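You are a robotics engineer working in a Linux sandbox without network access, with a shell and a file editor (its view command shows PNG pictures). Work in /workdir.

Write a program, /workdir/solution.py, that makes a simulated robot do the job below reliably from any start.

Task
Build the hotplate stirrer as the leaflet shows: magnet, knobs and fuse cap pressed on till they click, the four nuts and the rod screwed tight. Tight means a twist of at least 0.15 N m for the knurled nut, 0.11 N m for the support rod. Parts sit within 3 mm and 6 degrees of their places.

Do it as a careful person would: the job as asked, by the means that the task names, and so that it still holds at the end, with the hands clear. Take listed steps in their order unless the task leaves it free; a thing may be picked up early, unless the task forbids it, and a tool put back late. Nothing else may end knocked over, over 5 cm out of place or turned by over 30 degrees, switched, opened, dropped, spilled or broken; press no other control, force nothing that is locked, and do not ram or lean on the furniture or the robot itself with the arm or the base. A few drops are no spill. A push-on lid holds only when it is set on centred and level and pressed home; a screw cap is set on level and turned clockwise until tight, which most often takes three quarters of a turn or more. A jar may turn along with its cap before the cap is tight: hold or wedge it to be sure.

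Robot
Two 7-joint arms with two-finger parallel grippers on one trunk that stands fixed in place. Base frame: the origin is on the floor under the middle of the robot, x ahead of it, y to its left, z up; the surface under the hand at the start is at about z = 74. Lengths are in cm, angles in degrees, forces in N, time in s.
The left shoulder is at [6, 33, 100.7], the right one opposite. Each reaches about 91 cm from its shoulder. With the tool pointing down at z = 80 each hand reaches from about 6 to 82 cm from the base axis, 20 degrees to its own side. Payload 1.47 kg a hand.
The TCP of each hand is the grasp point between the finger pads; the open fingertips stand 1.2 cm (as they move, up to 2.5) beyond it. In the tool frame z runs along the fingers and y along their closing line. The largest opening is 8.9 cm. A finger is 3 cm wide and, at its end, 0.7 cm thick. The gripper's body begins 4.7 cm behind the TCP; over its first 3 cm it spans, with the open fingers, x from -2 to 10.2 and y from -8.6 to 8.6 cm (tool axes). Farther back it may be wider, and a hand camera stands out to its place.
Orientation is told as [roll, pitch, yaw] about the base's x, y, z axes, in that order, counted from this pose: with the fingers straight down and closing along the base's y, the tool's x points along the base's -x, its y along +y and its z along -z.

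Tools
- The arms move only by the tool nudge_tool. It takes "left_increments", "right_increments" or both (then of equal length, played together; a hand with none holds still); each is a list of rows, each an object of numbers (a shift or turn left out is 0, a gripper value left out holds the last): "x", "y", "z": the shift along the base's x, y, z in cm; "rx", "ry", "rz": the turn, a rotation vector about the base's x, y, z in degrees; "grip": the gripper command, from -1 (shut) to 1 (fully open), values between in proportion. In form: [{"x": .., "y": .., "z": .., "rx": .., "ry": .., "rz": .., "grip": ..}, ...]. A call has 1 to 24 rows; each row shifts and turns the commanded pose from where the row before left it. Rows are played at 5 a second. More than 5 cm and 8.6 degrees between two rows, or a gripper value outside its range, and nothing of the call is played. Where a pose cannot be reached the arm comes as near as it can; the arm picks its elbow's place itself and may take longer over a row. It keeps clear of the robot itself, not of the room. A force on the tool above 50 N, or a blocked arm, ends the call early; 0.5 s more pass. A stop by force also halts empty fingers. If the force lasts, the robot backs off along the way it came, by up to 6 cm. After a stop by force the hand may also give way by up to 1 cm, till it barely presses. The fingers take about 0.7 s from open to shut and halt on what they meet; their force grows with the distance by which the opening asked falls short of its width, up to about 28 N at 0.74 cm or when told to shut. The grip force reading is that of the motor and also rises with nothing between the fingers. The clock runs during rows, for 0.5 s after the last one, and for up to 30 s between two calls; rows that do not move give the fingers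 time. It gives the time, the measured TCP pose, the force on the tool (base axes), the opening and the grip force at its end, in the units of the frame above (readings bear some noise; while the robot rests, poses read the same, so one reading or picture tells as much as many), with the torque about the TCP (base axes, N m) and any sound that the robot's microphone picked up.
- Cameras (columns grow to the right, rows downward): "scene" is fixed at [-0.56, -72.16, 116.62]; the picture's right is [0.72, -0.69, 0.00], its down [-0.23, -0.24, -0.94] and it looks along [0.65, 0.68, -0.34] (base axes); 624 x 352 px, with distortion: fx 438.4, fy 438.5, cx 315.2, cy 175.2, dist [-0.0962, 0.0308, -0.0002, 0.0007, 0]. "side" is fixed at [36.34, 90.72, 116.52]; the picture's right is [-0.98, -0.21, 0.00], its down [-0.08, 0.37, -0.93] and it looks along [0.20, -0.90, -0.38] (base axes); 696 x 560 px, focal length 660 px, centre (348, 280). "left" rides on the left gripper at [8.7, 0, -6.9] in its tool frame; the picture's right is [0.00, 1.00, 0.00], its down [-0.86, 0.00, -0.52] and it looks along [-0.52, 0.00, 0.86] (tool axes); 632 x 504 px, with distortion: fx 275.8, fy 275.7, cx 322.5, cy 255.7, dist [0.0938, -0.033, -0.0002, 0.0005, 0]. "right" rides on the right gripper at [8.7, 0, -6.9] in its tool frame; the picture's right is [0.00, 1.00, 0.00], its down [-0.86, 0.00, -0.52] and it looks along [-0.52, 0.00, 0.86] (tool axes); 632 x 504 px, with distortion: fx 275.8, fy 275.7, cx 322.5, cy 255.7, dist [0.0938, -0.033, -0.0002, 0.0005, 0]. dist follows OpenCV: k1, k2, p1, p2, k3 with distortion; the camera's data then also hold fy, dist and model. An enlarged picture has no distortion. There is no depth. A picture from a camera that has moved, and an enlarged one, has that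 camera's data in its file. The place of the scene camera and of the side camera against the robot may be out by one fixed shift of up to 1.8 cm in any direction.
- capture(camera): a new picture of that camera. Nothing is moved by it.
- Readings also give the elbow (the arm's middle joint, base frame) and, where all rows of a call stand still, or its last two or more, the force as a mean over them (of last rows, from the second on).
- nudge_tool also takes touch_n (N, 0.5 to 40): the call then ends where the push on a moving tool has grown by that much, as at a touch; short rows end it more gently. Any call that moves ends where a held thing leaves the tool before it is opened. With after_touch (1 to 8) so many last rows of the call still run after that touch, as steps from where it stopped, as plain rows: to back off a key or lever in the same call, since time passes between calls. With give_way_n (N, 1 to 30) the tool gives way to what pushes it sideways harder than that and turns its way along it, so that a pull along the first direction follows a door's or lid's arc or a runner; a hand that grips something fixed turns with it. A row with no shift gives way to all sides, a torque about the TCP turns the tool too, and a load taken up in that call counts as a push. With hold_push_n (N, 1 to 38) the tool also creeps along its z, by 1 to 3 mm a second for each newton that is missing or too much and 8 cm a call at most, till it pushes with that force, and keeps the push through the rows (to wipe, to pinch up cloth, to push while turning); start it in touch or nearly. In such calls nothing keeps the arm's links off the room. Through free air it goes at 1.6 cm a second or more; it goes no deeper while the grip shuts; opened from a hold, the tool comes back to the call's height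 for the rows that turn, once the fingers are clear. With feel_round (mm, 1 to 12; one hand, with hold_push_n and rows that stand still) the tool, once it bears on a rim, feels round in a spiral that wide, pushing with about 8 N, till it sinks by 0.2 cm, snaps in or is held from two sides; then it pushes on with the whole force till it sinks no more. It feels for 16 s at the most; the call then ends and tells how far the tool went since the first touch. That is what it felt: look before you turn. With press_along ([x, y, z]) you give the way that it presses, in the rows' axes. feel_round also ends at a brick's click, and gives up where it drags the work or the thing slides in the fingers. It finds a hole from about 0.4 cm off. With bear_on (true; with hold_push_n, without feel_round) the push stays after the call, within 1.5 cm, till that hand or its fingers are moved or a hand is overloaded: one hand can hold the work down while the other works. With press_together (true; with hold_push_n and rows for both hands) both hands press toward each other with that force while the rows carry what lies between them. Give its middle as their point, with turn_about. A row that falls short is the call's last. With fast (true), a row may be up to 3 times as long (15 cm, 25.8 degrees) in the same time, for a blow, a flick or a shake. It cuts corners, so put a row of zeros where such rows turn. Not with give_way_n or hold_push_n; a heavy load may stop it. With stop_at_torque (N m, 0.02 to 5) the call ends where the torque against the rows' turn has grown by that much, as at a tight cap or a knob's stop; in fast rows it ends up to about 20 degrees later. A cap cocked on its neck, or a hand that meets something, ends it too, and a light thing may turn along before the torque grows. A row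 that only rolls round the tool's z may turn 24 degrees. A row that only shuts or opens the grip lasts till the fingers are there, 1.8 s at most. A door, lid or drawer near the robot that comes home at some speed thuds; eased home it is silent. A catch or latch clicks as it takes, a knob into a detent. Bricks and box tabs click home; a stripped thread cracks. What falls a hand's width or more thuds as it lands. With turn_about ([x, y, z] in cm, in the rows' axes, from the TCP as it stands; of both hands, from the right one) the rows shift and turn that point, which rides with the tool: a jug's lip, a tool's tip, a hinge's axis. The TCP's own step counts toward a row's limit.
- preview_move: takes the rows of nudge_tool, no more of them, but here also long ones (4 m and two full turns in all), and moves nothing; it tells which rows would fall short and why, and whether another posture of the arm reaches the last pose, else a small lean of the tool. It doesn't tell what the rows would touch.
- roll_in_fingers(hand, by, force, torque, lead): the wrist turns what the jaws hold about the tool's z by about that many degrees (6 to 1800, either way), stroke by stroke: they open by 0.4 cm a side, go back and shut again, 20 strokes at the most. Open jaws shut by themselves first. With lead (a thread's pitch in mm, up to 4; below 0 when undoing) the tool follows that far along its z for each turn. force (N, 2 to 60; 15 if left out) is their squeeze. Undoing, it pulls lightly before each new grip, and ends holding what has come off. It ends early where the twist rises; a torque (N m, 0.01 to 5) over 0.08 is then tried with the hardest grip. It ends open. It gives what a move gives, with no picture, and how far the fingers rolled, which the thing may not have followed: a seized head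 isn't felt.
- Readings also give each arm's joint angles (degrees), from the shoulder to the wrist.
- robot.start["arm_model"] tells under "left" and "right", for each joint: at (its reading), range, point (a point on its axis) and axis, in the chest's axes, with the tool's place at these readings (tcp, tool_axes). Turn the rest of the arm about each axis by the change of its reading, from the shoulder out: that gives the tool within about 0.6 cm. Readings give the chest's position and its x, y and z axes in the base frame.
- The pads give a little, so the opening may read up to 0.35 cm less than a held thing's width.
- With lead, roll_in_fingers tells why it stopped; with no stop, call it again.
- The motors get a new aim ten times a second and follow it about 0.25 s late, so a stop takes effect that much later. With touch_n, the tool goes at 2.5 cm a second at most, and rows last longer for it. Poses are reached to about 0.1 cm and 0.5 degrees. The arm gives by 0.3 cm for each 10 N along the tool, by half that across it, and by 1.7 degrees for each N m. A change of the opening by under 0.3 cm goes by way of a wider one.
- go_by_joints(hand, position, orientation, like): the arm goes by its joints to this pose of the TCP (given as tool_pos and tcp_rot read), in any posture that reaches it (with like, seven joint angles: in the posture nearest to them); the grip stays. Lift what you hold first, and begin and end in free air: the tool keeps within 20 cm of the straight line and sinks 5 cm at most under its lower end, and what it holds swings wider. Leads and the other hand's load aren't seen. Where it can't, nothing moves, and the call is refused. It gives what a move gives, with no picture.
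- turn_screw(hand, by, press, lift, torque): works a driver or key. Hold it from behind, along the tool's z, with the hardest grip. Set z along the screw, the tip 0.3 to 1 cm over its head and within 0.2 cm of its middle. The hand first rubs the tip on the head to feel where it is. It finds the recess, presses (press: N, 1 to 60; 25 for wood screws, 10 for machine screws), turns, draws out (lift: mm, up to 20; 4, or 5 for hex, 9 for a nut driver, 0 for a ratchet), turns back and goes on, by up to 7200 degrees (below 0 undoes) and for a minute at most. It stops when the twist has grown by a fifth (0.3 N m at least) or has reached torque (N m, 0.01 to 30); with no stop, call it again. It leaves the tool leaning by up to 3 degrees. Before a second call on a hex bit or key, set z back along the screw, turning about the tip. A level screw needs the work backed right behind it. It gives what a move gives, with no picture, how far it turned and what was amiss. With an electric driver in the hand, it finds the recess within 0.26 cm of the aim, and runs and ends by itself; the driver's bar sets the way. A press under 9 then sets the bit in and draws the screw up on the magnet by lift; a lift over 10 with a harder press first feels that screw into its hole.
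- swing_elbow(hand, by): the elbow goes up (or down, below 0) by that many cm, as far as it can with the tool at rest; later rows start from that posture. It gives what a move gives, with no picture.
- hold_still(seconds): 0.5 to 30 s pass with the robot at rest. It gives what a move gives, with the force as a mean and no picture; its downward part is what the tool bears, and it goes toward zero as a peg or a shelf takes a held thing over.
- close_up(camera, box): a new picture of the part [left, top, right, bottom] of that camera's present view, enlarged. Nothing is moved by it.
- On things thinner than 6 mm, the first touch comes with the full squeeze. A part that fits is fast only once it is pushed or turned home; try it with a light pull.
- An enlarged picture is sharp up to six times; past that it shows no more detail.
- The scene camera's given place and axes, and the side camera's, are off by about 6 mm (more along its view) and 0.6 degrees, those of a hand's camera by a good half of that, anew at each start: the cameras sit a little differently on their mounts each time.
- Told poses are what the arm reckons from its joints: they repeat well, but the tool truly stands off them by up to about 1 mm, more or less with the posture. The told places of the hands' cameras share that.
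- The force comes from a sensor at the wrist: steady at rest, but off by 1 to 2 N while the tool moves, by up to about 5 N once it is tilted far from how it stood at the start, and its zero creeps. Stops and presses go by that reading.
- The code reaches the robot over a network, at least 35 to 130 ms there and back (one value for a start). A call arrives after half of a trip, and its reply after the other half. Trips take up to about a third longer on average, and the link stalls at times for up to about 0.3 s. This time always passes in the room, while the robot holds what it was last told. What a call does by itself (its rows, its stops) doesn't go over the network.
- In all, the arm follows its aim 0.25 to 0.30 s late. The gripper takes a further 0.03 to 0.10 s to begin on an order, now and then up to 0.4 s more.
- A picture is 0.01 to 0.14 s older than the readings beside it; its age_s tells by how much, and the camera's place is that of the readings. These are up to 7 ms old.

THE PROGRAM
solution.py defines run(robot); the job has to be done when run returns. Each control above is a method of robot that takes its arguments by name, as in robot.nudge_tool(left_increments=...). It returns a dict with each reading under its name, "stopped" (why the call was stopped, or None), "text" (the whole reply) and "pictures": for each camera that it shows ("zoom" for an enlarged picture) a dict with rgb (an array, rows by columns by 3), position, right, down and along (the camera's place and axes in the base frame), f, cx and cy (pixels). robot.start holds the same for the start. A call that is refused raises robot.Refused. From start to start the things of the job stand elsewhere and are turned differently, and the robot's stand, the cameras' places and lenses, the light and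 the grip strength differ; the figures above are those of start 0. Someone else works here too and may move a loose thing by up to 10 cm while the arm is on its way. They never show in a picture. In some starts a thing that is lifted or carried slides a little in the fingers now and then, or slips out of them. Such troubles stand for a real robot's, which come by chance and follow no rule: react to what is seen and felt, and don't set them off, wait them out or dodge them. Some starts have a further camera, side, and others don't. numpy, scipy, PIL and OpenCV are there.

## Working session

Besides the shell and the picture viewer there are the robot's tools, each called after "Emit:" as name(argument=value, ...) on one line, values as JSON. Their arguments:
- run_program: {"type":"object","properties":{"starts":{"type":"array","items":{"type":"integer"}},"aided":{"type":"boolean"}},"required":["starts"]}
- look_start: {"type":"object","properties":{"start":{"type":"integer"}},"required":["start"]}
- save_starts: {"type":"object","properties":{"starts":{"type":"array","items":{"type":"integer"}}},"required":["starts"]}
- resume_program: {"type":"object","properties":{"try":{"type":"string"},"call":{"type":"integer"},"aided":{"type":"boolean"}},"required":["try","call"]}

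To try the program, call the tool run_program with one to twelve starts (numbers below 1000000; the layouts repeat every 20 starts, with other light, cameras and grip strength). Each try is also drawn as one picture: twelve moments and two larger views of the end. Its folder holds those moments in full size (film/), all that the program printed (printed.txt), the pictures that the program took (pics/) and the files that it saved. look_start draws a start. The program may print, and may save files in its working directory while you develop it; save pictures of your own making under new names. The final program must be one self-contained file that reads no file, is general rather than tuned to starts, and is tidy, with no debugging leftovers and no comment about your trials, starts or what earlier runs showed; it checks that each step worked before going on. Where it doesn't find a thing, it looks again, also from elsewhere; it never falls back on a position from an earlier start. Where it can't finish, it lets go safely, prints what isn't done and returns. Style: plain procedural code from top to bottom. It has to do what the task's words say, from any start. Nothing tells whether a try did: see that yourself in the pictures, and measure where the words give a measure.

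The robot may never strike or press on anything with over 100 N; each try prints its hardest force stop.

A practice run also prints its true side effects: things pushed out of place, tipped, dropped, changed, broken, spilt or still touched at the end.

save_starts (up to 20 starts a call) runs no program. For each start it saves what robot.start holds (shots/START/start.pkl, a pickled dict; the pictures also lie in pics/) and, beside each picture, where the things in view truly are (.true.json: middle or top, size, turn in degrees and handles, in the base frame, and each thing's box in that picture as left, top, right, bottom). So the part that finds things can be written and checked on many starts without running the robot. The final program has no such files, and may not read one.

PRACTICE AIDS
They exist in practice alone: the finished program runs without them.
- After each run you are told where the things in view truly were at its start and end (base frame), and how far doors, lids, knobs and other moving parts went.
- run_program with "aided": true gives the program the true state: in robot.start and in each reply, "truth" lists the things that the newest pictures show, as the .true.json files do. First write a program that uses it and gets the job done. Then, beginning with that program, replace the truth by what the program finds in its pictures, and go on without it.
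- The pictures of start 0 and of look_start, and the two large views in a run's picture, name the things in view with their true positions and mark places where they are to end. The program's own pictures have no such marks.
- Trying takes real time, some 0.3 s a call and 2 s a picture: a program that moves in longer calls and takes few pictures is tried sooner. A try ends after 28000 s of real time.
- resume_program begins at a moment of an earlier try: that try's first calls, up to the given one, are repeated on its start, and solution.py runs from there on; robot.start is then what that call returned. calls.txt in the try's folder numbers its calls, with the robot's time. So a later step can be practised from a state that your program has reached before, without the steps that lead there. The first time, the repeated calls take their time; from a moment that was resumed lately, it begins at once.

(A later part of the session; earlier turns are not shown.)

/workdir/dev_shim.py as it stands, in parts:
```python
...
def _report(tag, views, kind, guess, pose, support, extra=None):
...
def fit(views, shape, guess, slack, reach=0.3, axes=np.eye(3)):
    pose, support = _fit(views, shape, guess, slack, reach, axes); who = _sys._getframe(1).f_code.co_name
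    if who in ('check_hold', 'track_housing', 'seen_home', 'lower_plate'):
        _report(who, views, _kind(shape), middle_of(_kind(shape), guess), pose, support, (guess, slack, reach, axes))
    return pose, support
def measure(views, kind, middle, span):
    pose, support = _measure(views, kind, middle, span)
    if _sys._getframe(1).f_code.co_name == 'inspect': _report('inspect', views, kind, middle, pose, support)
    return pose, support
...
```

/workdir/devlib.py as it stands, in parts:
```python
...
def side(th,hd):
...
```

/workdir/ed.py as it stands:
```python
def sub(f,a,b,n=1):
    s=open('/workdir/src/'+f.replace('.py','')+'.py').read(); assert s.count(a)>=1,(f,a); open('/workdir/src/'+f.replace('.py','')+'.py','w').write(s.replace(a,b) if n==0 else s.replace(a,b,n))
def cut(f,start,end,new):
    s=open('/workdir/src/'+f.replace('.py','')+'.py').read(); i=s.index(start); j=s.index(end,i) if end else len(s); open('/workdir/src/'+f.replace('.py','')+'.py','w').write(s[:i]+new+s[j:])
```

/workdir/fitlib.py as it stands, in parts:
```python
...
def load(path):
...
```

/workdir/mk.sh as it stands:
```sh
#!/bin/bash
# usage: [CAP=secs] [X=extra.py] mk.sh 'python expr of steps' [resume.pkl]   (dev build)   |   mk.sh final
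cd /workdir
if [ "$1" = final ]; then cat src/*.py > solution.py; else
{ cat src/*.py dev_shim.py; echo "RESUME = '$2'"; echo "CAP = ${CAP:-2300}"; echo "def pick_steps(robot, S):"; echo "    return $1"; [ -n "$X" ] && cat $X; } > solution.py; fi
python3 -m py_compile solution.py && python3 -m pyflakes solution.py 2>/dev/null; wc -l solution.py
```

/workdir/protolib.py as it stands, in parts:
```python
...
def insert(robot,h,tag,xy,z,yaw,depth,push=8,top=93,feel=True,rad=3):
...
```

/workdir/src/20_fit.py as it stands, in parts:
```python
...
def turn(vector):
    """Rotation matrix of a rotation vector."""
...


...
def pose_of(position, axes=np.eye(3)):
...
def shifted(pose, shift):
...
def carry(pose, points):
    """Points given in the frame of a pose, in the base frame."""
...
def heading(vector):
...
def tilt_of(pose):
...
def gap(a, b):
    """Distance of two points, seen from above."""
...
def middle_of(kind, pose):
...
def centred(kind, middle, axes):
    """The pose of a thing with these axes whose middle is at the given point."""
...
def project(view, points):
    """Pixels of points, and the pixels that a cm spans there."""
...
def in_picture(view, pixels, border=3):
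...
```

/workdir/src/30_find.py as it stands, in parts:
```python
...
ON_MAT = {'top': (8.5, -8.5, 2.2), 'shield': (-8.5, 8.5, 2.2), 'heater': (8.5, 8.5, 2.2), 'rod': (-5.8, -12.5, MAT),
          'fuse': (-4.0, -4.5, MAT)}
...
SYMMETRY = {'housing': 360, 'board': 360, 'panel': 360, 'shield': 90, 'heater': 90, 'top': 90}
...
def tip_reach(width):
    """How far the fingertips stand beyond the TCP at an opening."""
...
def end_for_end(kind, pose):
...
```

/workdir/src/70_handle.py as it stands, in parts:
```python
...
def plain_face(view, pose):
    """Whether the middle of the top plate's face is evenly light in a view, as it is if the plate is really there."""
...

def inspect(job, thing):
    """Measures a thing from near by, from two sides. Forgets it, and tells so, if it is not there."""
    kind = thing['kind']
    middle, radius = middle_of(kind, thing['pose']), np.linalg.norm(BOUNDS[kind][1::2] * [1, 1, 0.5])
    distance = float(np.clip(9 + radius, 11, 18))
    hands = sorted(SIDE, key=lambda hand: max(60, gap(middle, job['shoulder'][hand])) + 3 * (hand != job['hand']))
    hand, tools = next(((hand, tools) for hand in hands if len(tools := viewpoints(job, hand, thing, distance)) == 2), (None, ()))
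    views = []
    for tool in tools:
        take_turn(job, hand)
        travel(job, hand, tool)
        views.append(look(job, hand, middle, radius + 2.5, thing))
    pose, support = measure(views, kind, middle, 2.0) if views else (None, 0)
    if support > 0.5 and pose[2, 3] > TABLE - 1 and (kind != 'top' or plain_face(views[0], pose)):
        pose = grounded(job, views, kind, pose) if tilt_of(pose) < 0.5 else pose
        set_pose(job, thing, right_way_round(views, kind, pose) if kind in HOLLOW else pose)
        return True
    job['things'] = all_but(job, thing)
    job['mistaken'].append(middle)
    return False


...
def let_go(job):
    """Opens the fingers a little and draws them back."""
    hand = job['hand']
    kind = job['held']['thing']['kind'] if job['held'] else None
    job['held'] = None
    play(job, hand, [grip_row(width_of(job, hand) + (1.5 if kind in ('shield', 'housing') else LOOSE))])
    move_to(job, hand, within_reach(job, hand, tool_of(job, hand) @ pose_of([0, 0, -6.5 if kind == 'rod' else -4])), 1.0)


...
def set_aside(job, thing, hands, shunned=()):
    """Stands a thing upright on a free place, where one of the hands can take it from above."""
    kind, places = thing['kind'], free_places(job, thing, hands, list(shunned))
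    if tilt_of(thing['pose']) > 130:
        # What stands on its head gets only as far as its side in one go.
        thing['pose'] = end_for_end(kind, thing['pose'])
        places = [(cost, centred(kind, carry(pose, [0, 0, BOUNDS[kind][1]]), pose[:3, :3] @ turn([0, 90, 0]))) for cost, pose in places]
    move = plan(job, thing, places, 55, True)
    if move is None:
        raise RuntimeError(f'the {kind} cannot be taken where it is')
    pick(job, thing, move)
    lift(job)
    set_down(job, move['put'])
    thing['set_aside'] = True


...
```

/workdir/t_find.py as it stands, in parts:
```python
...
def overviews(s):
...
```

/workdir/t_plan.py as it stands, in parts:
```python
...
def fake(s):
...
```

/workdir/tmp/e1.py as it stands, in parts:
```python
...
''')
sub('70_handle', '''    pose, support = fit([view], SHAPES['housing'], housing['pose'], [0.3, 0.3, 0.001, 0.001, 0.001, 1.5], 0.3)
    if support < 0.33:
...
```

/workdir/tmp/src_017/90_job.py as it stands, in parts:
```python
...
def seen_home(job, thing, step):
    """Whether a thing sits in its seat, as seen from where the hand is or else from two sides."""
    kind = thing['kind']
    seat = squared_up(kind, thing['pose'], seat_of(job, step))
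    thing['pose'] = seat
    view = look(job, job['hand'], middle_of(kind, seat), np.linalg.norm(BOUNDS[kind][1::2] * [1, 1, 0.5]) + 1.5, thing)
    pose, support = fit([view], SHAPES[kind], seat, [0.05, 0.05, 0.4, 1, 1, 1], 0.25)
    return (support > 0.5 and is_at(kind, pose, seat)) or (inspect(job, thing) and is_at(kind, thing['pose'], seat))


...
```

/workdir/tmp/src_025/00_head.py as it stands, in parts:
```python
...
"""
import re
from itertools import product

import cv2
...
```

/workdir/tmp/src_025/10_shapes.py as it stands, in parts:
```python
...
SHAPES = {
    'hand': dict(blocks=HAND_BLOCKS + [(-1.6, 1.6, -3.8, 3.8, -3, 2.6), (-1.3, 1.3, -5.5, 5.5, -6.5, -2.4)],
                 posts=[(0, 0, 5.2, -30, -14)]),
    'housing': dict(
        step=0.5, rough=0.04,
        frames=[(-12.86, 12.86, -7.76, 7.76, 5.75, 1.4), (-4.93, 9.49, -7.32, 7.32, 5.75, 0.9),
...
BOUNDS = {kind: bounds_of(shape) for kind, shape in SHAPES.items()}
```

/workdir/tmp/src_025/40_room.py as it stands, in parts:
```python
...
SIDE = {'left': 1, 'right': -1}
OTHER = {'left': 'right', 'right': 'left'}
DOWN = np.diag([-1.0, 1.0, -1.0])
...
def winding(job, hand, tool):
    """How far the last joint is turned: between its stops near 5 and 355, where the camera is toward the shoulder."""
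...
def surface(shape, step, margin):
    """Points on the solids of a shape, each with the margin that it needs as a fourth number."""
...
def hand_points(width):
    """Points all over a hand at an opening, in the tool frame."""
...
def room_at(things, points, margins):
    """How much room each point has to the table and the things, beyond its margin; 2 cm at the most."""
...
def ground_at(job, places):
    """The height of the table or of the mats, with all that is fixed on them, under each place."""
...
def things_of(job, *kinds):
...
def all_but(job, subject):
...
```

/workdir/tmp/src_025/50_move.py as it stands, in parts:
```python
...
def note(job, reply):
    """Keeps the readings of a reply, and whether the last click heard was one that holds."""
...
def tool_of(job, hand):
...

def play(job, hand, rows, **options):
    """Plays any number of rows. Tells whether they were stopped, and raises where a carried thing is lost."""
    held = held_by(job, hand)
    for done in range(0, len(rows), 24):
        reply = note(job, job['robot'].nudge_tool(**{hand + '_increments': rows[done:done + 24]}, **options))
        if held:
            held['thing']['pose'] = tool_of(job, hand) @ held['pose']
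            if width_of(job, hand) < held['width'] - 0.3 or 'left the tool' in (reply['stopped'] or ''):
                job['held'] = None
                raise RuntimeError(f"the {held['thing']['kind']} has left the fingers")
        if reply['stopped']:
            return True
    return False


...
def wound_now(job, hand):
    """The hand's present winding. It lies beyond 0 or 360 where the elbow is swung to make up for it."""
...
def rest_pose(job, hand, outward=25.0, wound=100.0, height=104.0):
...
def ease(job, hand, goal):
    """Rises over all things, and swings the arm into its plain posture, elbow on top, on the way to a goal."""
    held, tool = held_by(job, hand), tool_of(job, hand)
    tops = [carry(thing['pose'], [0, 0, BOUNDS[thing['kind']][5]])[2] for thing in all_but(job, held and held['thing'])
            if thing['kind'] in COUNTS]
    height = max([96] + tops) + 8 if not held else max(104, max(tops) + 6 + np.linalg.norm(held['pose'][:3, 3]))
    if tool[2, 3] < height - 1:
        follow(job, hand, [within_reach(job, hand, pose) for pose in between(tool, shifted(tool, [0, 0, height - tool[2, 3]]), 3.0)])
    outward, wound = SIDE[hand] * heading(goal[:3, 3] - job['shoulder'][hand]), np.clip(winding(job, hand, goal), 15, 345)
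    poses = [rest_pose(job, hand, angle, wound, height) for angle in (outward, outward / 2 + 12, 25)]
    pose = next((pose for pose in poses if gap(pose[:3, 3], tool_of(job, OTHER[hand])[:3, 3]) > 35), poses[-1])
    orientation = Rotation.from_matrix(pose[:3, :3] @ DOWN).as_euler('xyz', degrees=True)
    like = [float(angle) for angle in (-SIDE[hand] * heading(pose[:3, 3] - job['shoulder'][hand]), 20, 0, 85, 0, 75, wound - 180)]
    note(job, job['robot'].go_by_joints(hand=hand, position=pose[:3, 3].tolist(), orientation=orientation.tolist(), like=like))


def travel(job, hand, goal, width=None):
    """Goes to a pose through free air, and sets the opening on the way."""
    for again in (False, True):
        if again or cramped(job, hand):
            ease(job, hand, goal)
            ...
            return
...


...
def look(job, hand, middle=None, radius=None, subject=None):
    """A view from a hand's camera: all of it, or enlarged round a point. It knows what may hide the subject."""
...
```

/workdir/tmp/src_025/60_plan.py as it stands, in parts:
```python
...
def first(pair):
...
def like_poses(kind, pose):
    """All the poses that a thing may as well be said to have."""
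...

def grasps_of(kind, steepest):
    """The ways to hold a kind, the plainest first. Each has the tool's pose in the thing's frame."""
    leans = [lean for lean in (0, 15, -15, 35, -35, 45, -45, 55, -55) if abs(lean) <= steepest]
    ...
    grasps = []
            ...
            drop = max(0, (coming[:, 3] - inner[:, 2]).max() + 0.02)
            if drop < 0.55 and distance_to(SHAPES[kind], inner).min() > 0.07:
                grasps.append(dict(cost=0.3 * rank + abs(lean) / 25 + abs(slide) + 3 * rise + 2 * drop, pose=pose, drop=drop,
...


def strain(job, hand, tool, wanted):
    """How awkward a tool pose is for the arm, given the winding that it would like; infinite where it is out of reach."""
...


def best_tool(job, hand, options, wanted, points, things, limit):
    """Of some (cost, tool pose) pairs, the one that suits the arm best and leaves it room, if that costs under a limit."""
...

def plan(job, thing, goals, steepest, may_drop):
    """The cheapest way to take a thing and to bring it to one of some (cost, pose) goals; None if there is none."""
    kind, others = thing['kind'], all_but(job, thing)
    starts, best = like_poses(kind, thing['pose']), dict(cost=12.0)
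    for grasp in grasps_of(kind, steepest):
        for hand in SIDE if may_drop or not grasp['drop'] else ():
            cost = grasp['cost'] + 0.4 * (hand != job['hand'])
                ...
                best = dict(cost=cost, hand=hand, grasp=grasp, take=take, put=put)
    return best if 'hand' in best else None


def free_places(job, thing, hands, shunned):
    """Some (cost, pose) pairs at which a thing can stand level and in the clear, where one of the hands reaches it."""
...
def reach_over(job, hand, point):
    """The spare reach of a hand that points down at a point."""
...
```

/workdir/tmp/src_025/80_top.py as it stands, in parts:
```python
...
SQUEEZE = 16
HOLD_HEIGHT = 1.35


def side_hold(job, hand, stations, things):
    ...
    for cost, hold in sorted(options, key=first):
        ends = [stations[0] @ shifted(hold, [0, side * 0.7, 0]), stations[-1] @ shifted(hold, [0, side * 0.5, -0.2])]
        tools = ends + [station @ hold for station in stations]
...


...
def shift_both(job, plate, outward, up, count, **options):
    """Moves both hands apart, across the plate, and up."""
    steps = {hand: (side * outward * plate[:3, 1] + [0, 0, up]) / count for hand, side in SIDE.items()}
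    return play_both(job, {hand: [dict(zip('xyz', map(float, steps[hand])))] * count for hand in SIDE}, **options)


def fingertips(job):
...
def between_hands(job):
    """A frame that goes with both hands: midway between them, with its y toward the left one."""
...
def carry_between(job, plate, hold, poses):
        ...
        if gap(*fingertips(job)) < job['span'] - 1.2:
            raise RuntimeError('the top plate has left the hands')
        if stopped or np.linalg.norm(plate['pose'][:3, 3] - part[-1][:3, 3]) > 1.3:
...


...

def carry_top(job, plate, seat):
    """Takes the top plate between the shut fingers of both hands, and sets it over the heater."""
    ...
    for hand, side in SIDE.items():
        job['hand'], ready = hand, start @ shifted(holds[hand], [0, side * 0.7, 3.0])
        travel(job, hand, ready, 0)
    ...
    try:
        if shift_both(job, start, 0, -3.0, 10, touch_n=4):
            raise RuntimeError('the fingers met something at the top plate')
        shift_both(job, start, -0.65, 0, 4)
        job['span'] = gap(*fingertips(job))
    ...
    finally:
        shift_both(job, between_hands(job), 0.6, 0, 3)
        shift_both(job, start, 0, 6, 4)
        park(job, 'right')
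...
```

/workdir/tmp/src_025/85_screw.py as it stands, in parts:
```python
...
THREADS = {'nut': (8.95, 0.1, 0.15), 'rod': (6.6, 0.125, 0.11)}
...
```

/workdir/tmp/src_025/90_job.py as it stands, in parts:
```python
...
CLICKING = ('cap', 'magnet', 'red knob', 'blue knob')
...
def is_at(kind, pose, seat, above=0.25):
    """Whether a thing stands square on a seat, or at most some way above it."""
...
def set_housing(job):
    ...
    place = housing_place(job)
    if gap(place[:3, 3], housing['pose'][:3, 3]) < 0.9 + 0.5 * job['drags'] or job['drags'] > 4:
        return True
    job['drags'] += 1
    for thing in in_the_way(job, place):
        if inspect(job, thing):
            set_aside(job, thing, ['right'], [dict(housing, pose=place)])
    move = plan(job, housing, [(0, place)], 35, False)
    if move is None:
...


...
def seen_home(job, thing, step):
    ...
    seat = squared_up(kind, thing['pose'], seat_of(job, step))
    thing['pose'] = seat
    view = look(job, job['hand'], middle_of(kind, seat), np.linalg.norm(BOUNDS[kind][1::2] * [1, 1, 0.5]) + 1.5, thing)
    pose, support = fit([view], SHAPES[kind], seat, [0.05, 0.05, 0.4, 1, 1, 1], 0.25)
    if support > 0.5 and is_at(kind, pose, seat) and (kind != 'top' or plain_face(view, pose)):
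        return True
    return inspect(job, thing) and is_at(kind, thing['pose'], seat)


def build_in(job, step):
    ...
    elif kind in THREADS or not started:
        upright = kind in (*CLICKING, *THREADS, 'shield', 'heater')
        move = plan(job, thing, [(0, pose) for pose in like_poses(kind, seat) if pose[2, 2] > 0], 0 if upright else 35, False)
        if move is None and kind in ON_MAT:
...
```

```bash
cd /workdir; cat > tmp/e2.py <<'E'
import sys; sys.path.insert(0,'/workdir')
from ed import *
# --- lid
sub('80_top', '''HOLD_HEIGHT = 1.35
''', '''HOLD_HEIGHT = 1.35
CLEARANCE = 1.0
''')
sub('80_top', '''ends = [stations[0] @ shifted(hold, [0, side * 0.7, 0]), stations[-1] @ shifted(hold, [0, side * 0.5, -0.2])]''',
 '''ends = [station @ shifted(hold, [0, side * CLEARANCE, -0.1]) for station in (stations[0], stations[-1])]''')
sub('80_top', '''    """Moves both hands apart, across the plate, and up."""
    steps = {hand: (side * outward * plate[:3, 1] + [0, 0, up]) / count for hand, side in SIDE.items()}''',
'''    """Moves both hands apart and up, in the axes of a plate's pose."""
    steps = {hand: plate[:3, :3] @ [0, side * outward, up] / count for hand, side in SIDE.items()}''')
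sub('80_top', '''start @ shifted(holds[hand], [0, side * 0.7, 3.0])''', '''start @ shifted(holds[hand], [0, side * CLEARANCE, 3.0])''')
sub('80_top', '''    try:
        if shift_both(job, start, 0, -3.0''', '''    job['span'] = 0
    try:
        if shift_both(job, start, 0, -3.0''')
sub('80_top', '''shift_both(job, start, -0.65, 0, 4)''', '''shift_both(job, start, 0.05 - CLEARANCE, 0, 5)''')
sub('80_top', '''        shift_both(job, between_hands(job), 0.6, 0, 3)
''', '''        part_hands(job)
''')
sub('80_top', '''def carry_top(''', '''def part_hands(job):
    """Draws the hands apart till they are clear of the plate. At first that only unbends the arms."""
    for _ in range(5):
        if gap(*fingertips(job)) < job['span'] + 0.9:
            shift_both(job, between_hands(job), 0.6, 0, 3)


def carry_top(''')
sub('90_job', '''    thing['pose'] = seat
    view = look(''', '''    thing['pose'] = seat
    if kind == 'top':
        return inspect(job, thing) and is_at(kind, thing['pose'], seat, 0.4) and tilt_of(thing['pose']) < 2
    view = look(''')
sub('90_job', '''    if support > 0.5 and is_at(kind, pose, seat) and (kind != 'top' or plain_face(view, pose)):
        return True
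    return inspect(job, thing) and is_at(kind, thing['pose'], seat)''', '''    return (support > 0.5 and is_at(kind, pose, seat)) or (inspect(job, thing) and is_at(kind, thing['pose'], seat))''')
# --- ease
cut('50_move', '''    poses = [rest_pose(job, hand, angle, wound, height)''', '''def travel(''', '''    poses = [rest_pose(job, hand, angle, wound, height) for angle in (outward, outward / 2 + 12, 25)]
    for pose in [pose for pose in poses[:2] if gap(pose[:3, 3], tool_of(job, OTHER[hand])[:3, 3]) > 35] + poses[2:]:
        orientation = Rotation.from_matrix(pose[:3, :3] @ DOWN).as_euler('xyz', degrees=True).tolist()
        like = np.array([-SIDE[hand] * heading(pose[:3, 3] - job['shoulder'][hand]), 20, 0, 85, 0, 75, wound - 180]).tolist()
        with suppress(job['robot'].Refused):
            return note(job, job['robot'].go_by_joints(hand=hand, position=pose[:3, 3].tolist(), orientation=orientation, like=like))
    with suppress(job['robot'].Refused):
        note(job, job['robot'].swing_elbow(hand=hand, by=20))


''')
sub('00_head', '''import re
''', '''import re
from contextlib import suppress
''')
# --- dropped things
sub('50_move', '''                job['held'] = None
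                raise RuntimeError(f"the {held''', '''                job['held'] = None
                let_fall(job, held['thing'])
                raise RuntimeError(f"the {held''')
sub('50_move', '''def play(job, hand''', '''def let_fall(job, thing):
    """Notes that a thing has fallen, and lies somewhere round the place below."""
    points = surface(SHAPES[thing['kind']], 1.0, 0)
    while room_at(all_but(job, thing), carry(thing['pose'], points[:, :3]), points[:, 3]).min() > 0.3:
        thing['pose'] = shifted(thing['pose'], [0, 0, -0.25])
    thing['fallen'] = True


def play(job, hand''')
sub('80_top', '''            raise RuntimeError('the top plate has left the hands')''', '''            let_fall(job, plate)
            raise RuntimeError('the top plate has left the hands')''')
sub('70_handle', '''def inspect(job, thing):''', '''def inspect(job, thing, hands=SIDE):''')
sub('70_handle', '''    hands = sorted(SIDE, key=lambda hand: max(60, gap(middle, job['shoulder'][hand])) + 3 * (hand != job['hand']))
''', '''    span = min(7.0, 2.0 + radius) if thing.pop('fallen', False) else 2.0
    hands = sorted(SIDE, key=lambda hand: (hand not in hands, max(60, gap(middle, job['shoulder'][hand])) + 3 * (hand != job['hand'])))
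''')
sub('70_handle', '''radius + 2.5, thing))
    pose, support = measure(views, kind, middle, 2.0) if views else (None, 0)
    if support > 0.5 and''', '''radius + span + 0.5, thing))
    pose, support = measure(views, kind, middle, span) if views else (None, 0)
    if support > (0.4 if kind == 'housing' else 0.5) and''')
sub('90_job', '''job['drags'] > 4:
        return True
''', '''job['drags'] > 4:
        # The other hand measures it too, which teaches that hand how its camera sits.
        return inspect(job, housing, [OTHER[job['hand']]])
''')
# --- grasps as an argument, and holding by the ends
sub('60_plan', '''def strain(''', '''def end_grasps(kind):
    """The ways to hold a round thing by its two ends, as it lies on its side."""
    length = BOUNDS[kind][5]
    points = np.vstack([hand_points(length + 0.3), hand_points(length + 1.3)])
    ways = product([turn([side * 90, 0, 0]) @ DOWN for side in (1, -1)], (0, 0.5, -0.5, 1, -1))
    return [dict(cost=abs(slide), pose=pose_of([0, 0, length / 2] - axes @ [slide, 0, tip_reach(length) - 0.35], axes), drop=0.1,
                 width=length, opening=length + 1.3, coming=points, leaving=points) for axes, slide in ways]


def strain(''')
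sub('60_plan', '''def plan(job, thing, goals, steepest, may_drop):
    """The cheapest way to take a thing and to bring it to one of some (cost, pose) goals; None if there is none."""''',
'''def plan(job, thing, grasps, goals):
    """The cheapest way to take a thing with one of some grasps to one of some (cost, pose) goals; None if there is none."""''')
cut('60_plan', '''    for grasp in grasps_of(kind, steepest):
        for hand in SIDE if may_drop''', '''    return best if 'hand' in best''', '''    for grasp, hand in product(grasps, SIDE):
        cost = grasp['cost'] + 0.4 * (hand != job['hand'])
        if cost >= best['cost']:
            continue
        takes = [(cost, start @ grasp['pose']) for start in starts]
        cost, take = best_tool(job, hand, takes, wound_now(job, hand), grasp['coming'], others, best['cost'])
        if take is None:
            continue
        wanted = 165 + 400 * SIDE[hand] if kind == 'rod' else winding(job, hand, take)
        puts = [(cost + extra, shifted(goal @ grasp['pose'], [0, 0, grasp['drop']])) for extra, goal in goals]
        cost, put = best_tool(job, hand, puts, wanted, grasp['leaving'], others, best['cost'])
        if put is not None:
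            best = dict(cost=cost, hand=hand, grasp=grasp, take=take, put=put)
''')
sub('60_plan', '''def grasps_of(kind, steepest):
    """The ways to hold a kind, the plainest first. Each has the tool's pose in the thing's frame."""''',
'''def grasps_of(kind, steepest, highest=0.0):
    """The ways to hold a kind, the plainest first. Each has the tool's pose in the thing's frame.

    Where the fingers reach below the thing's foot, it can only be set down with a drop, of the highest at most.
    """''')
sub('60_plan', '''if drop < 0.55 and''', '''if drop <= highest and''')
cut('70_handle', '''    if tilt_of(thing['pose']) > 130:''', '''    if move is None:''', '''    lying = [(cost, centred(kind, carry(pose, [0, 0, BOUNDS[kind][1]]), pose[:3, :3] @ turn([0, 90, 0]))) for cost, pose in places]
    if tilt_of(thing['pose']) > 130:
        # What stands on its head gets only as far as its side in one go.
        thing['pose'], places = end_for_end(kind, thing['pose']), lying
    move = plan(job, thing, grasps_of(kind, 55, 0.55), places)
    if move is None and kind not in SYMMETRY and tilt_of(thing['pose']) > 50:
        # What lies too awkwardly to be stood up is first laid down in a better place.
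        move = plan(job, thing, end_grasps(kind), [(cost, like) for cost, pose in lying[::2] for like in like_poses(kind, pose)])
''')
sub('90_job', '''plan(job, housing, [(0, place)], 35, False)''', '''plan(job, housing, grasps_of('housing', 35), [(0, place)])''')
sub('90_job', '''        upright = kind in (*CLICKING, *THREADS, 'shield', 'heater')
        move = plan(job, thing, [(0, pose) for pose in like_poses(kind, seat) if pose[2, 2] > 0], 0 if upright else 35, False)''',
'''        grasps = grasps_of(kind, 0 if kind in (*CLICKING, *THREADS, 'shield', 'heater') else 35)
        move = plan(job, thing, grasps, [(0, pose) for pose in like_poses(kind, seat) if pose[2, 2] > 0])''')
E
python3 tmp/e2.py; grep -n "plan(" t_plan.py dev_shim.py; sed -i "s/if who in ('check_hold', 'track_housing', 'seen_home', 'lower_plate'):/if who in ('check_hold', 'seen_home', 'lower_plate'):/" dev_shim.py; python3 - <<'E'
s=open('/workdir/dev_shim.py').read()
s=s.replace("def measure(views, kind, middle, span):","""_best_fit = best_fit
def best_fit(views, shape, guesses, slack, reach):
    pose, support = _best_fit(views, shape, guesses, slack, reach)
    if _sys._getframe(1).f_code.co_name == 'track_housing':
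        _report('track_housing', views, 'housing', middle_of('housing', guesses[0]), pose, support, (guesses[0], slack, reach, np.eye(3)))
    return pose, support
def measure(views, kind, middle, span):""")
open('/workdir/dev_shim.py','w').write(s)
E
cat t_plan.py; sed -n '/^def set_aside/,/^def check_hold/p' src/70_handle.py
```

```text
t_plan.py:32:        m=plan(job,t,free_places(job,t,['right'],[dict(H,pose=P)]),55,True); print('aside',desc(m),end=' ')
t_plan.py:34:    print('drag',desc(plan(job,H,[(0,P)],35,False))); H['pose']=P
t_plan.py:43:            m=plan(job,t,[(0,p) for p in like_poses(kind,seat) if p[2,2]>0],0 if up else 35,False); o+=desc(m)
t_plan.py:45:                m=plan(job,t,free_places(job,t,[h for h in SIDE if reach_over(job,h,seat[:3,3]+[0,0,5])>1.5] or SIDE,[]),55,True); o+='>'+desc(m)+'>'
import sys,time,pickle,os
import numpy as np
from bundle import load_src
import t_find as F
V=load_src(); globals().update({k:v for k,v in V.items() if not k.startswith('__')})
W={**pickle.load(open('tmp/world_8.pkl','rb')),**pickle.load(open('tmp/world_16.pkl','rb'))}
import glob
def fake(s):
    if s not in W:
        job=pickle.load(open(sorted(glob.glob('runs/024_start%d/job_*'%(120+s)))[1],'rb'))
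        for t in job['things']:
            if t.pop('seat',None) is not None: t['pose']=things_of(job,'plates mat')[0]['pose']@pose_of(ON_MAT[t['kind']])
        return job
    f=f'tmp/chart_{s}.pkl'
    if not os.path.exists(f): pickle.dump(chart_of(F.overviews(s)),open(f,'wb'))
    class R: start=pickle.load(open(f'shots/{s}/start.pkl','rb'))
    job=new_job(R); job['things']=[dict(t) for t in W[s]]; job['chart']=pickle.load(open(f,'rb'))
    for t in job['things']:
        if t['kind']=='top': t['pose'][2,3]=76.2
        if t['kind']=='housing': t['pose'][2,3]=74
        if t['kind'] in ('magnet','motor','nut','cap','spacer','red knob','blue knob') and tilt_of(t['pose'])<1: t['pose'][2,3]=ground_at(job,t['pose'][None,:3,3])[0]
        if t['kind']=='rod': t['pose'][2,3]=74.6
    return job
def desc(m):
    if m is None: return 'NONE'
    g=m['grasp']; return '%s%.1f'%(m['hand'][0],m['cost'])+('/L%.0f'%tilt_of(g['pose']@pose_of([0,0,0],DOWN)) if g['pose'][2,2]>-.99 else '')
if __name__=='__main__':
  for s in list(map(int,sys.argv[1:])):
    job=fake(s); t0=time.time(); H=things_of(job,'housing')[0]; P=housing_place(job)
    print('start',s,'housing',H['pose'][:2,3].round(1),'->',(P-H['pose'])[:2,3],[t['kind'] for t in in_the_way(job,P)],'%.1fs'%(time.time()-t0),end=' ')
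    for t in in_the_way(job,P):
        m=plan(job,t,free_places(job,t,['right'],[dict(H,pose=P)]),55,True); print('aside',desc(m),end=' ')
        if m: t['pose']=shifted(m['put']@np.linalg.inv(m['grasp']['pose']),[0,0,-m['grasp']['drop']]); print(t['pose'][:3,3].round(1),end=' ')
    print('drag',desc(plan(job,H,[(0,P)],35,False))); H['pose']=P
    for step in STEPS:
        kind=step[0]; loose=sorted([t for t in things_of(job,kind) if 'seat' not in t],key=lambda t:t['pose'][0,3])
        if not loose: print(kind[:4]+':MISSING',end=' '); continue
        t=loose[0]; t0=time.time(); o=''
        if kind!='top':
          for k in range(2):
            seat=seat_of(job,step,THREADS[kind][0] if kind in THREADS else None)
            up=kind in (*CLICKING,*THREADS,'shield','heater')
            m=plan(job,t,[(0,p) for p in like_poses(kind,seat) if p[2,2]>0],0 if up else 35,False); o+=desc(m)
            if m is None or (m['cost']>6 and not k and kind not in ON_MAT):
                m=plan(job,t,free_places(job,t,[h for h in SIDE if reach_over(job,h,seat[:3,3]+[0,0,5])>1.5] or SIDE,[]),55,True); o+='>'+desc(m)+'>'
                if m: t['pose']=shifted(m['put']@np.linalg.inv(m['grasp']['pose']),[0,0,-m['grasp']['drop']])
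            else: break
          if kind in THREADS and m:
            try: o+=str(free_windings(job,m['hand'],m['put'][:3,3]-[0,0,.55],m['grasp']['width']+LOOSE,all_but(job,t)))
            except RuntimeError: o+='NOROOM'
        else:
            st=min(like_poses('top',t['pose']),key=lambda p:abs(heading(p[:3,0]))); se=squared_up('top',st,seat_of(job,step))
            try:
                S_,H_=plate_way(job,st,se,all_but(job,t)); o=' '.join('%s lean%.0f spare%.1f w%.0f-%.0f'%(h[0],180-tilt_of(H_[h]),min(spare_reach(job,h,p@H_[h]) for p in S_),min(winding(job,h,p@H_[h]) for p in S_),max(winding(job,h,p@H_[h]) for p in S_)) for h in SIDE)+' aside%.0f'%(min(p[1,3] for p in S_)-se[1,3])
            except RuntimeError: o='NOWAY'
        t['pose']=seat_of(job,step); t['seat']=0
        if kind=='rod':
            try:
                u=m['hand']; h='left' if u=='right' else 'right'; U=pointing_down(job,u,carry(t['pose'],[0,0,20.6]),180+15*SIDE[u]); job['read'][u+'_tool_pos']=U[:3,3]; job['read'][u+'_tcp_rot']=Rotation.from_matrix(U[:3,:3]@DOWN).as_euler('xyz',degrees=True)
                T=helping_pose(job,h,t); o+=' help %s z%.1f lean%.0f from%.0f(sh%.0f) spare%.1f w%.0f room%.2f hand%.2f'%(h[0],T[2,3],180-tilt_of(T),heading(-T[:3,2]),heading(job['shoulder'][h]-T[:3,3]),spare_reach(job,h,T),winding(job,h,T),arm_room(job,h,T,hand_points(3.1),all_but(job,t)).min(),arm_room(job,h,T,hand_points(3.1),[dict(kind='hand',pose=U)]).min())
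            except RuntimeError: o+=' NOCOLLAR'
        print(kind[:4]+':'+o+('[%.0fs]'%(time.time()-t0) if time.time()-t0>2 else ''),end=' ')
    print()
def set_aside(job, thing, hands, shunned=()):
    """Stands a thing upright on a free place, where one of the hands can take it from above."""
    kind, places = thing['kind'], free_places(job, thing, hands, list(shunned))
    lying = [(cost, centred(kind, carry(pose, [0, 0, BOUNDS[kind][1]]), pose[:3, :3] @ turn([0, 90, 0]))) for cost, pose in places]
    if tilt_of(thing['pose']) > 130:
        # What stands on its head gets only as far as its side in one go.
        thing['pose'], places = end_for_end(kind, thing['pose']), lying
    move = plan(job, thing, grasps_of(kind, 55, 0.55), places)
    if move is None and kind not in SYMMETRY and tilt_of(thing['pose']) > 50:
        # What lies too awkwardly to be stood up is first laid down in a better place.
        move = plan(job, thing, end_grasps(kind), [(cost, like) for cost, pose in lying[::2] for like in like_poses(kind, pose)])
    if move is None:
        raise RuntimeError(f'the {kind} cannot be taken where it is')
    pick(job, thing, move)
    lift(job)
    set_down(job, move['put'])
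    thing['set_aside'] = True


def check_hold(job):
```

```bash
cd /workdir; python3 - <<'E'
s=open('t_plan.py').read()
s=s.replace("plan(job,t,free_places(job,t,['right'],[dict(H,pose=P)]),55,True)","plan(job,t,grasps_of(t['kind'],55,.55),free_places(job,t,['right'],[dict(H,pose=P)]))")
s=s.replace("plan(job,H,[(0,P)],35,False)","plan(job,H,grasps_of('housing',35),[(0,P)])")
s=s.replace("plan(job,t,[(0,p) for p in like_poses(kind,seat) if p[2,2]>0],0 if up else 35,False)","plan(job,t,grasps_of(kind,0 if up else 35),[(0,p) for p in like_poses(kind,seat) if p[2,2]>0])")
s=s.replace("plan(job,t,free_places(job,t,[h for h in SIDE if reach_over(job,h,seat[:3,3]+[0,0,5])>1.5] or SIDE,[]),55,True)","plan(job,t,grasps_of(kind,55,.55),free_places(job,t,[h for h in SIDE if reach_over(job,h,seat[:3,3]+[0,0,5])>1.5] or SIDE,[]))")
s=s.replace("    if s not in W:\n        job=pickle.load(open(sorted(glob.glob('runs/024_start%d/job_*'%(120+s)))[1],'rb'))","    if s not in W:\n        job=pickle.load(open(sorted(glob.glob('runs/024_start%d/job_*'%(120+s)) or glob.glob('runs/025_start%d/job_*'%(140+s)))[1],'rb'))")
s=s.replace("t['pose']=things_of(job,'plates mat')[0]['pose']@pose_of(ON_MAT[t['kind']])","t['pose']=things_of(job,'plates mat')[0]['pose']@pose_of(ON_MAT[t['kind']])")
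open('t_plan.py','w').write(s)
E
cat > tmp/t_end.py <<'E'
import sys,time; sys.path.insert(0,'/workdir')
from fitlib import *
job=pickle.load(open(glob.glob('runs/025_start147/job_167_*')[0],'rb'))
for kind in ('spacer','cap','nut','red knob'):
  t=min([t for t in things_of(job,kind) if 'seat' not in t],key=lambda t:-t['pose'][0,3]); old=t['pose']
  for x,y in ((83.4,-32.2),(88,-25)):
    o=[]
    for h in (0,30,60,90,120,150):
        t['pose']=centred(kind,np.array([x,y,74+BOUNDS[kind][1]]),turn([0,0,h])@turn([0,90,0])); t0=time.time()
        places=free_places(job,t,['right'],[])
        lying = [(cost, centred(kind, carry(pose, [0, 0, BOUNDS[kind][1]]), pose[:3, :3] @ turn([0, 90, 0]))) for cost, pose in places]
        m=plan(job,t,grasps_of(kind,55,.55),places)
        if m: o.append('up%.1f'%m['cost'])
        else:
            m=plan(job,t,end_grasps(kind),[(cost, like) for cost, pose in lying[::2] for like in like_poses(kind, pose)])
            o.append('END%.1f/%.0f(%.0fs)'%(m['cost'],180-tilt_of(m['take']),time.time()-t0) if m else 'NONE')
    print(kind,x,y,*o)
  t['pose']=old
E
(python3 tmp/t_end.py > tmp/o1.txt 2>&1 &) ; python3 t_plan.py 3 11 12 14 15 16 17 19 2>&1 | cut -c1-900; cat tmp/o1.txt
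```

```text
start 3 housing [41.5 13.4] -> [0. 0.] [] 0.3s drag l0.0
fuse:l0.0 boar:l1.3 moto:r1.5 cap:l0.1 pane:r2.4 magn:l0.8 red :l0.7 blue:l0.2 shie:l0.2 spac:l1.1 spac:r1.8/L15 spac:l0.0 spac:l0.8/L15 heat:l0.3 nut:l0.6(285, 15) nut:r1.5(15, 339) nut:l1.1(339, 15) nut:l1.3(339, 15) top:l lean0 spare15.5 w173-202 r lean36 spare4.7 w197-213 aside-2 rod:l0.9(339, 15) help r z91.3 lean60 from-170(sh-132) spare5.6 w66 room0.97 hand0.91 
start 11 housing [53.3  8. ] -> [-9.  -1.5] ['blue knob'] 1.1s aside l1.1 [58.  -9.  74.6] drag l0.4
fuse:l0.0 boar:r1.8 moto:r0.7 cap:l0.1 pane:r1.6 magn:r1.4 red :l1.7 blue:l0.8 shie:l0.3 spac:r2.1 spac:r0.4 spac:r1.2 spac:r0.7 heat:l0.3 nut:r0.8(15, 339) nut:r0.4(15, 339) nut:l0.4(339, 15) nut:NONE>NONE>NONE>NONE>[14s] top:l lean0 spare14.8 w179-211 r lean16 spare2.7 w202-221 aside-2 rod:l0.9(339, 15) help r z91.3 lean60 from-170(sh-137) spare7.8 w61 room0.97 hand0.57 
start 12 housing [40.9 -3.9] -> [0. 0.] [] 0.6s drag r1.2
fuse:l0.2 boar:r1.8 moto:r0.4 cap:l0.4 pane:r1.3 magn:r0.9 red :r1.5 blue:r0.9 shie:l0.2 spac:r1.4/L15 spac:r1.4/L15 spac:r1.6/L15 spac:r0.4 heat:l0.6 nut:NONE>r3.0/L15>r0.4(15, 339) nut:r0.4(15, 339) nut:r1.6(15, 339) nut:MISSING top:l lean8 spare12.8 w187-219 r lean8 spare10.4 w199-220 aside-2 rod:l0.9(339, 15) help r z91.3 lean60 from-180(sh-143) spare8.4 w67 room0.97 hand0.47 
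start 14 housing [53.5 -2.7] -> [-4.  -0.5] [] 0.9s drag l0.6
fuse:l0.4 boar:r0.8 moto:r0.7 cap:l1.2 pane:r1.6 magn:r0.5 red :r1.2 blue:r1.9 shie:l0.3 spac:r0.5 spac:r0.7 spac:r0.5 spac:l1.6/L15 heat:l0.3 nut:NONE>r2.2>r0.5(15, 339)[3s] nut:r0.7(15, 339) nut:r0.5(168, 339) nut:NONE>r7.3/L35>r0.5(15, 339)[7s] top:l lean0 spare5.9 w189-213 r lean8 spare2.4 w198-215 aside-2 rod:l0.9(339, 15) help r z91.3 lean60 from-180(sh-148) spare11.1 w61 room0.97 hand0.76 
start 15 housing [61.9  2.8] -> [-11.   -0.5] ['magnet', 'cap', 'spacer'] 1.3s aside r1.0 [ 60.5 -20.5  74.6] aside l0.7 [46.5 16.5 74.6] aside l0.8 [41.  13.5 74. ] drag l0.3
fuse:l0.1 boar:r1.7 moto:r0.5 cap:l0.1 pane:r4.3/L15 magn:r0.5 red :l1.1 blue:r1.6 shie:l0.3 spac:l0.3 spac:r0.6 spac:r0.7 spac:r1.0 heat:l0.3 nut:r0.8(132, 339) nut:r0.5(15, 339) nut:r0.7(15, 339) nut:NONE>r7.3/L35>r0.4(15, 339)[5s] top:l lean0 spare7.8 w185-206 r lean25 spare4.4 w200-212 aside-2 rod:l0.9(339, 15) help r z91.3 lean60 from-170(sh-145) spare11.2 w52 room0.97 hand0.45 
start 16 housing [60.4  3.5] -> [-9.  -2.5] ['nut'] 1.1s aside r0.8 [ 47.5 -13.5  74.6] drag l0.3
fuse:l0.0 boar:r1.4 moto:r5.0/L35[7s] cap:l0.3 pane:r1.0 magn:r0.5 red :r1.2 blue:NONE>r6.1/L45>r0.7 shie:l0.3 spac:r0.5 spac:r0.5 spac:r0.7 spac:NONE>NONE>NONE>NONE>[9s] heat:l0.3 nut:r0.5(15, 339) nut:NONE>r2.0>r0.5(15, 339) nut:r0.7(15, 339) nut:NONE>NONE>NONE>NONE>[19s] top:l lean0 spare7.6 w184-211 r lean27 spare3.5 w190-208 aside-2 rod:l0.9(339, 15) help r z91.3 lean60 from-170(sh-145) spare11.4 w51 room0.97 hand0.43 
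start 17 housing [46.2 -8. ] -> [0. 0.] [] 0.2s drag r0.6
fuse:l0.9 boar:r0.7 moto:r1.0 cap:r0.4 pane:r1.5 magn:r0.4 red :r1.4 blue:r0.6 shie:l0.3 spac:r0.4 spac:r0.4 spac:r0.5 spac:r0.4 heat:l0.5 nut:r0.5(15, 339) nut:r0.4(15, 339) nut:r1.2(15, 339) nut:r1.2(15, 339) top:l lean8 spare5.2 w188-214 r lean8 spare5.3 w197-214 aside-2 rod:l0.9(339, 15) help r z91.3 lean60 from-180(sh-151) spare12.1 w59 room0.97 hand0.41 
start 19 housing [52.1  1.1] -> [0. 0.] [] 0.3s drag l0.0
fuse:l0.3 boar:r1.6 moto:r0.5 cap:l0.3 pane:r1.0 magn:r1.2 red :NONE>r3.2/L15>r1.2 blue:r0.7 shie:l0.2 spac:l0.0 spac:r1.8/L15 spac:r1.8/L15 spac:r1.6/L15 heat:l0.2 nut:r0.8(15, 339) nut:r1.7(15, 339) nut:l0.8(339, 15) nut:r1.2(15, 339) top:l lean8 spare6.9 w179-203 r lean25 spare4.1 w200-215 aside-2 rod:l0.9(339, 15) help r z91.3 lean60 from-170(sh-146) spare12.0 w50 room0.97 hand0.40 
spacer 83.4 -32.2 up7.4 NONE END2.9/30(1s) END1.9/30(0s) END2.7/30(1s) NONE
spacer 88 -25 NONE NONE END3.3/45(0s) END2.4/45(0s) END2.3/45(0s) up8.1
cap 83.4 -32.2 NONE NONE END3.4/30(0s) NONE NONE NONE
cap 88 -25 NONE NONE END3.1/45(0s) END2.2/45(0s) END2.0/45(0s) NONE
nut 83.4 -32.2 NONE NONE NONE NONE NONE NONE
nut 88 -25 NONE NONE END3.1/45(0s) END2.2/45(0s) END2.0/45(0s) NONE
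red knob 83.4 -32.2 NONE END5.8/45(0s) END3.2/30(0s) NONE NONE NONE
red knob 88 -25 NONE NONE END2.3/45(0s) END1.7/45(0s) END1.4/45(0s) up7.2
```

```bash
cd /workdir; python3 - <<'E'
from t_plan import *
import json
for s in (11,16,12):
    job=fake(s)
    print(s,[ (t['kind'],t['pose'][:3,3].round(1).tolist(),round(tilt_of(t['pose'])), ground_at(job,t['pose'][None,:3,3])[0]) for t in job['things'] if t['kind'] in ('nut','spacer','parts mat','leaflet','tray','blue knob')])
E
ls pics start0 shots/11 shots/11/pics| head -40; cat ds.py
```

```text
11 [('parts mat', [49.9, -21.0, 74.0], 0, np.float64(74.6)), ('tray', [77.2, 62.1, 74.0], 0, np.float64(76.2)), ('tray', [77.6, -48.3, 74.0], 0, np.float64(76.2)), ('leaflet', [73.4, 11.6, 74.0], 0, np.float64(74.0)), ('blue knob', [36.2, -0.5, 74.0], 0, np.float64(74.0)), ('nut', [53.7, -14.0, 74.6], 0, np.float64(74.6)), ('nut', [66.9, -6.3, 74.0], 0, np.float64(74.0)), ('nut', [49.1, -22.6, 74.6], 0, np.float64(74.6)), ('nut', [44.9, -32.4, 74.6], 0, np.float64(74.6)), ('spacer', [59.6, -14.8, 74.6], 0, np.float64(74.6)), ('spacer', [37.9, -34.2, 74.6], 0, np.float64(74.6)), ('spacer', [34.2, -15.3, 74.6], 0, np.float64(74.6)), ('spacer', [31.5, -24.8, 74.0], 0, np.float64(74.0))]
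16 [('parts mat', [59.7, -26.1, 74.0], 0, np.float64(74.6)), ('tray', [87.6, 57.2, 74.0], 0, np.float64(76.2)), ('tray', [87.4, -53.0, 74.0], 0, np.float64(76.2)), ('leaflet', [84.5, 7.6, 74.0], 0, np.float64(74.0)), ('blue knob', [89.8, -24.7, 74.0], 0, np.float64(74.0)), ('nut', [63.9, -24.6, 74.6], 0, np.float64(74.6)), ('nut', [59.0, -34.6, 74.6], 0, np.float64(74.6)), ('nut', [41.3, -5.4, 74.0], 0, np.float64(74.0)), ('nut', [65.1, -9.3, 74.0], 0, np.float64(74.0)), ('spacer', [42.0, -14.3, 74.0], 0, np.float64(74.0)), ('spacer', [44.0, -29.4, 74.6], 0, np.float64(74.6)), ('spacer', [41.9, -34.6, 74.0], 0, np.float64(74.0)), ('spacer', [82.9, -1.5, 74.0], 0, np.float64(74.0))]
12 [('parts mat', [44.9, -31.0, 74.0], 0, np.float64(74.6)), ('tray', [72.5, 52.4, 74.0], 0, np.float64(76.2)), ('tray', [72.7, -58.5, 74.0], 0, np.float64(76.2)), ('leaflet', [71.3, -3.1, 74.0], 0, np.float64(74.0)), ('blue knob', [62.3, -20.8, 74.4], 0, np.float64(74.0)), ('nut', [35.0, -19.0, 74.6], 0, np.float64(74.6)), ('nut', [45.1, -19.1, 74.4], 0, np.float64(74.6)), ('nut', [28.5, -45.3, 74.4], 0, np.float64(74.6)), ('spacer', [43.3, -26.4, 74.8], 0, np.float64(74.6)), ('spacer', [32.3, -29.7, 74.8], 0, np.float64(74.6)), ('spacer', [30.9, -24.7, 74.8], 0, np.float64(74.6)), ('spacer', [29.5, -20.9, 74.8], 0, np.float64(74.6))]
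pics:

shots/11:
pics
start.pkl

shots/11/pics:
000_left.json
000_left.png
000_left.true.json
000_right.json
000_right.png
000_right.true.json
000_scene.json
000_scene.png
000_scene.true.json
000_side.json
000_side.png
000_side.true.json

start0:
pics
import pickle, glob, json, numpy as np, os
from PIL import Image
from devlib import rot
STARTS=[0,1,2,4,7,8,10,11,13,14,15,16]
def loadpic(f):
    p=json.load(open(f[:-4]+'.json'))
    for k in ('position','right','down','along'): p[k]=np.array(p[k])
    p['rgb']=np.array(Image.open(f).convert('RGB')); p['file']=f
    return p
def files(s):
    d=f'/workdir/runs/008_start{s}'
    L=pickle.load(open(d+'/log.pkl','rb')); fs=sorted(glob.glob(d+'/pics/*_zoom.png'))
    assert len(L)==len(fs),(s,len(L),len(fs))
    return list(zip(L,fs))
def get(s,tag=None):
    out=[]
    for l,f in files(s):
        if tag is None or l['tag'] in (tag if isinstance(tag,(tuple,list)) else [tag]):
            p=loadpic(f); p.update(l); p['R']=rot(*l['rot']); p['start']=s; out.append(p)
    return out
def truth(s): return pickle.load(open(f'/workdir/runs/008_start{s}/truth.pkl','rb'))
def sheet(ims,out='tmp/m.png',cols=3,scale=1.0,flip=True,labels=None):
    from PIL import ImageDraw
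    h,w=[int(v*scale) for v in ims[0].shape[:2]]
    W=Image.new('RGB',(w*min(cols,len(ims)),h*((len(ims)+cols-1)//cols)))
    for i,a in enumerate(ims):
        m=Image.fromarray(a)
        if flip: m=m.rotate(180)
        k=min(w/m.width,h/m.height); m=m.resize((int(m.width*k),int(m.height*k)),Image.LANCZOS)
        if labels: ImageDraw.Draw(m).text((3,3),str(labels[i]),fill='yellow')
        W.paste(m,((i%cols)*w,(i//cols)*h))
    W.save(out)
```

```bash
cd /workdir; python3 - <<'E'
from t_plan import *
ims=[]
for s,pts in ((11,[(66.9,-6.3)]),(16,[(65.1,-9.3),(82.9,-1.5),(89.8,-24.7)])):
    vs=F.overviews(s)
    for p in pts:
        P=np.array([*p,74.5]); best=sorted(vs,key=lambda v:-project(v,P)[1]*in_picture(v,project(v,P)[0],25))[:2]
        for v in best:
            px,sc=project(v,P); r=int(5*sc); x,y=px.astype(int)
            im=cv2.copyMakeBorder(v['rgb'],r,r,r,r,cv2.BORDER_CONSTANT)[y:y+2*r,x:x+2*r]
            ims.append(cv2.resize(im,(330,330),interpolation=cv2.INTER_CUBIC)[::-1,::-1])
cv2.imwrite('tmp/v.png',np.vstack([np.hstack(ims[:4]),np.hstack(ims[4:])])[...,::-1])
E
```

```text
(no output)
```

View /workdir/tmp/v.png

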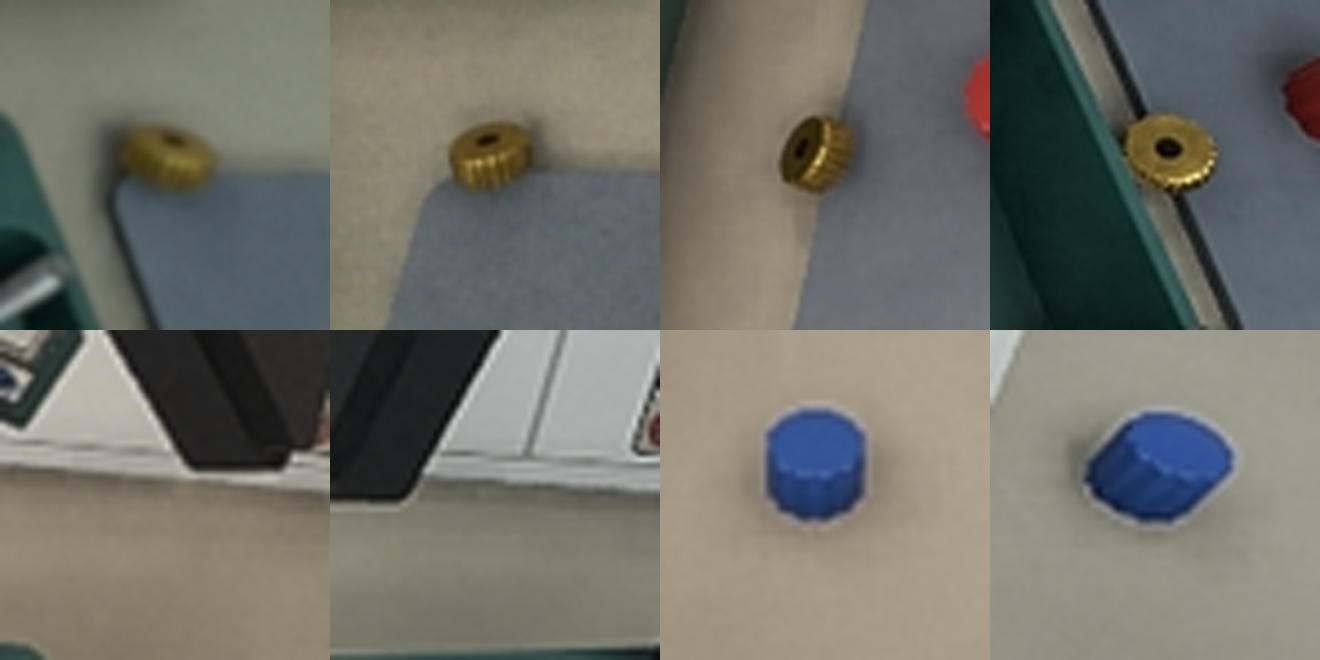

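```bash
cd /workdir
CAP=2600 ./mk.sh 'S'
```

```text
1968 solution.py
```

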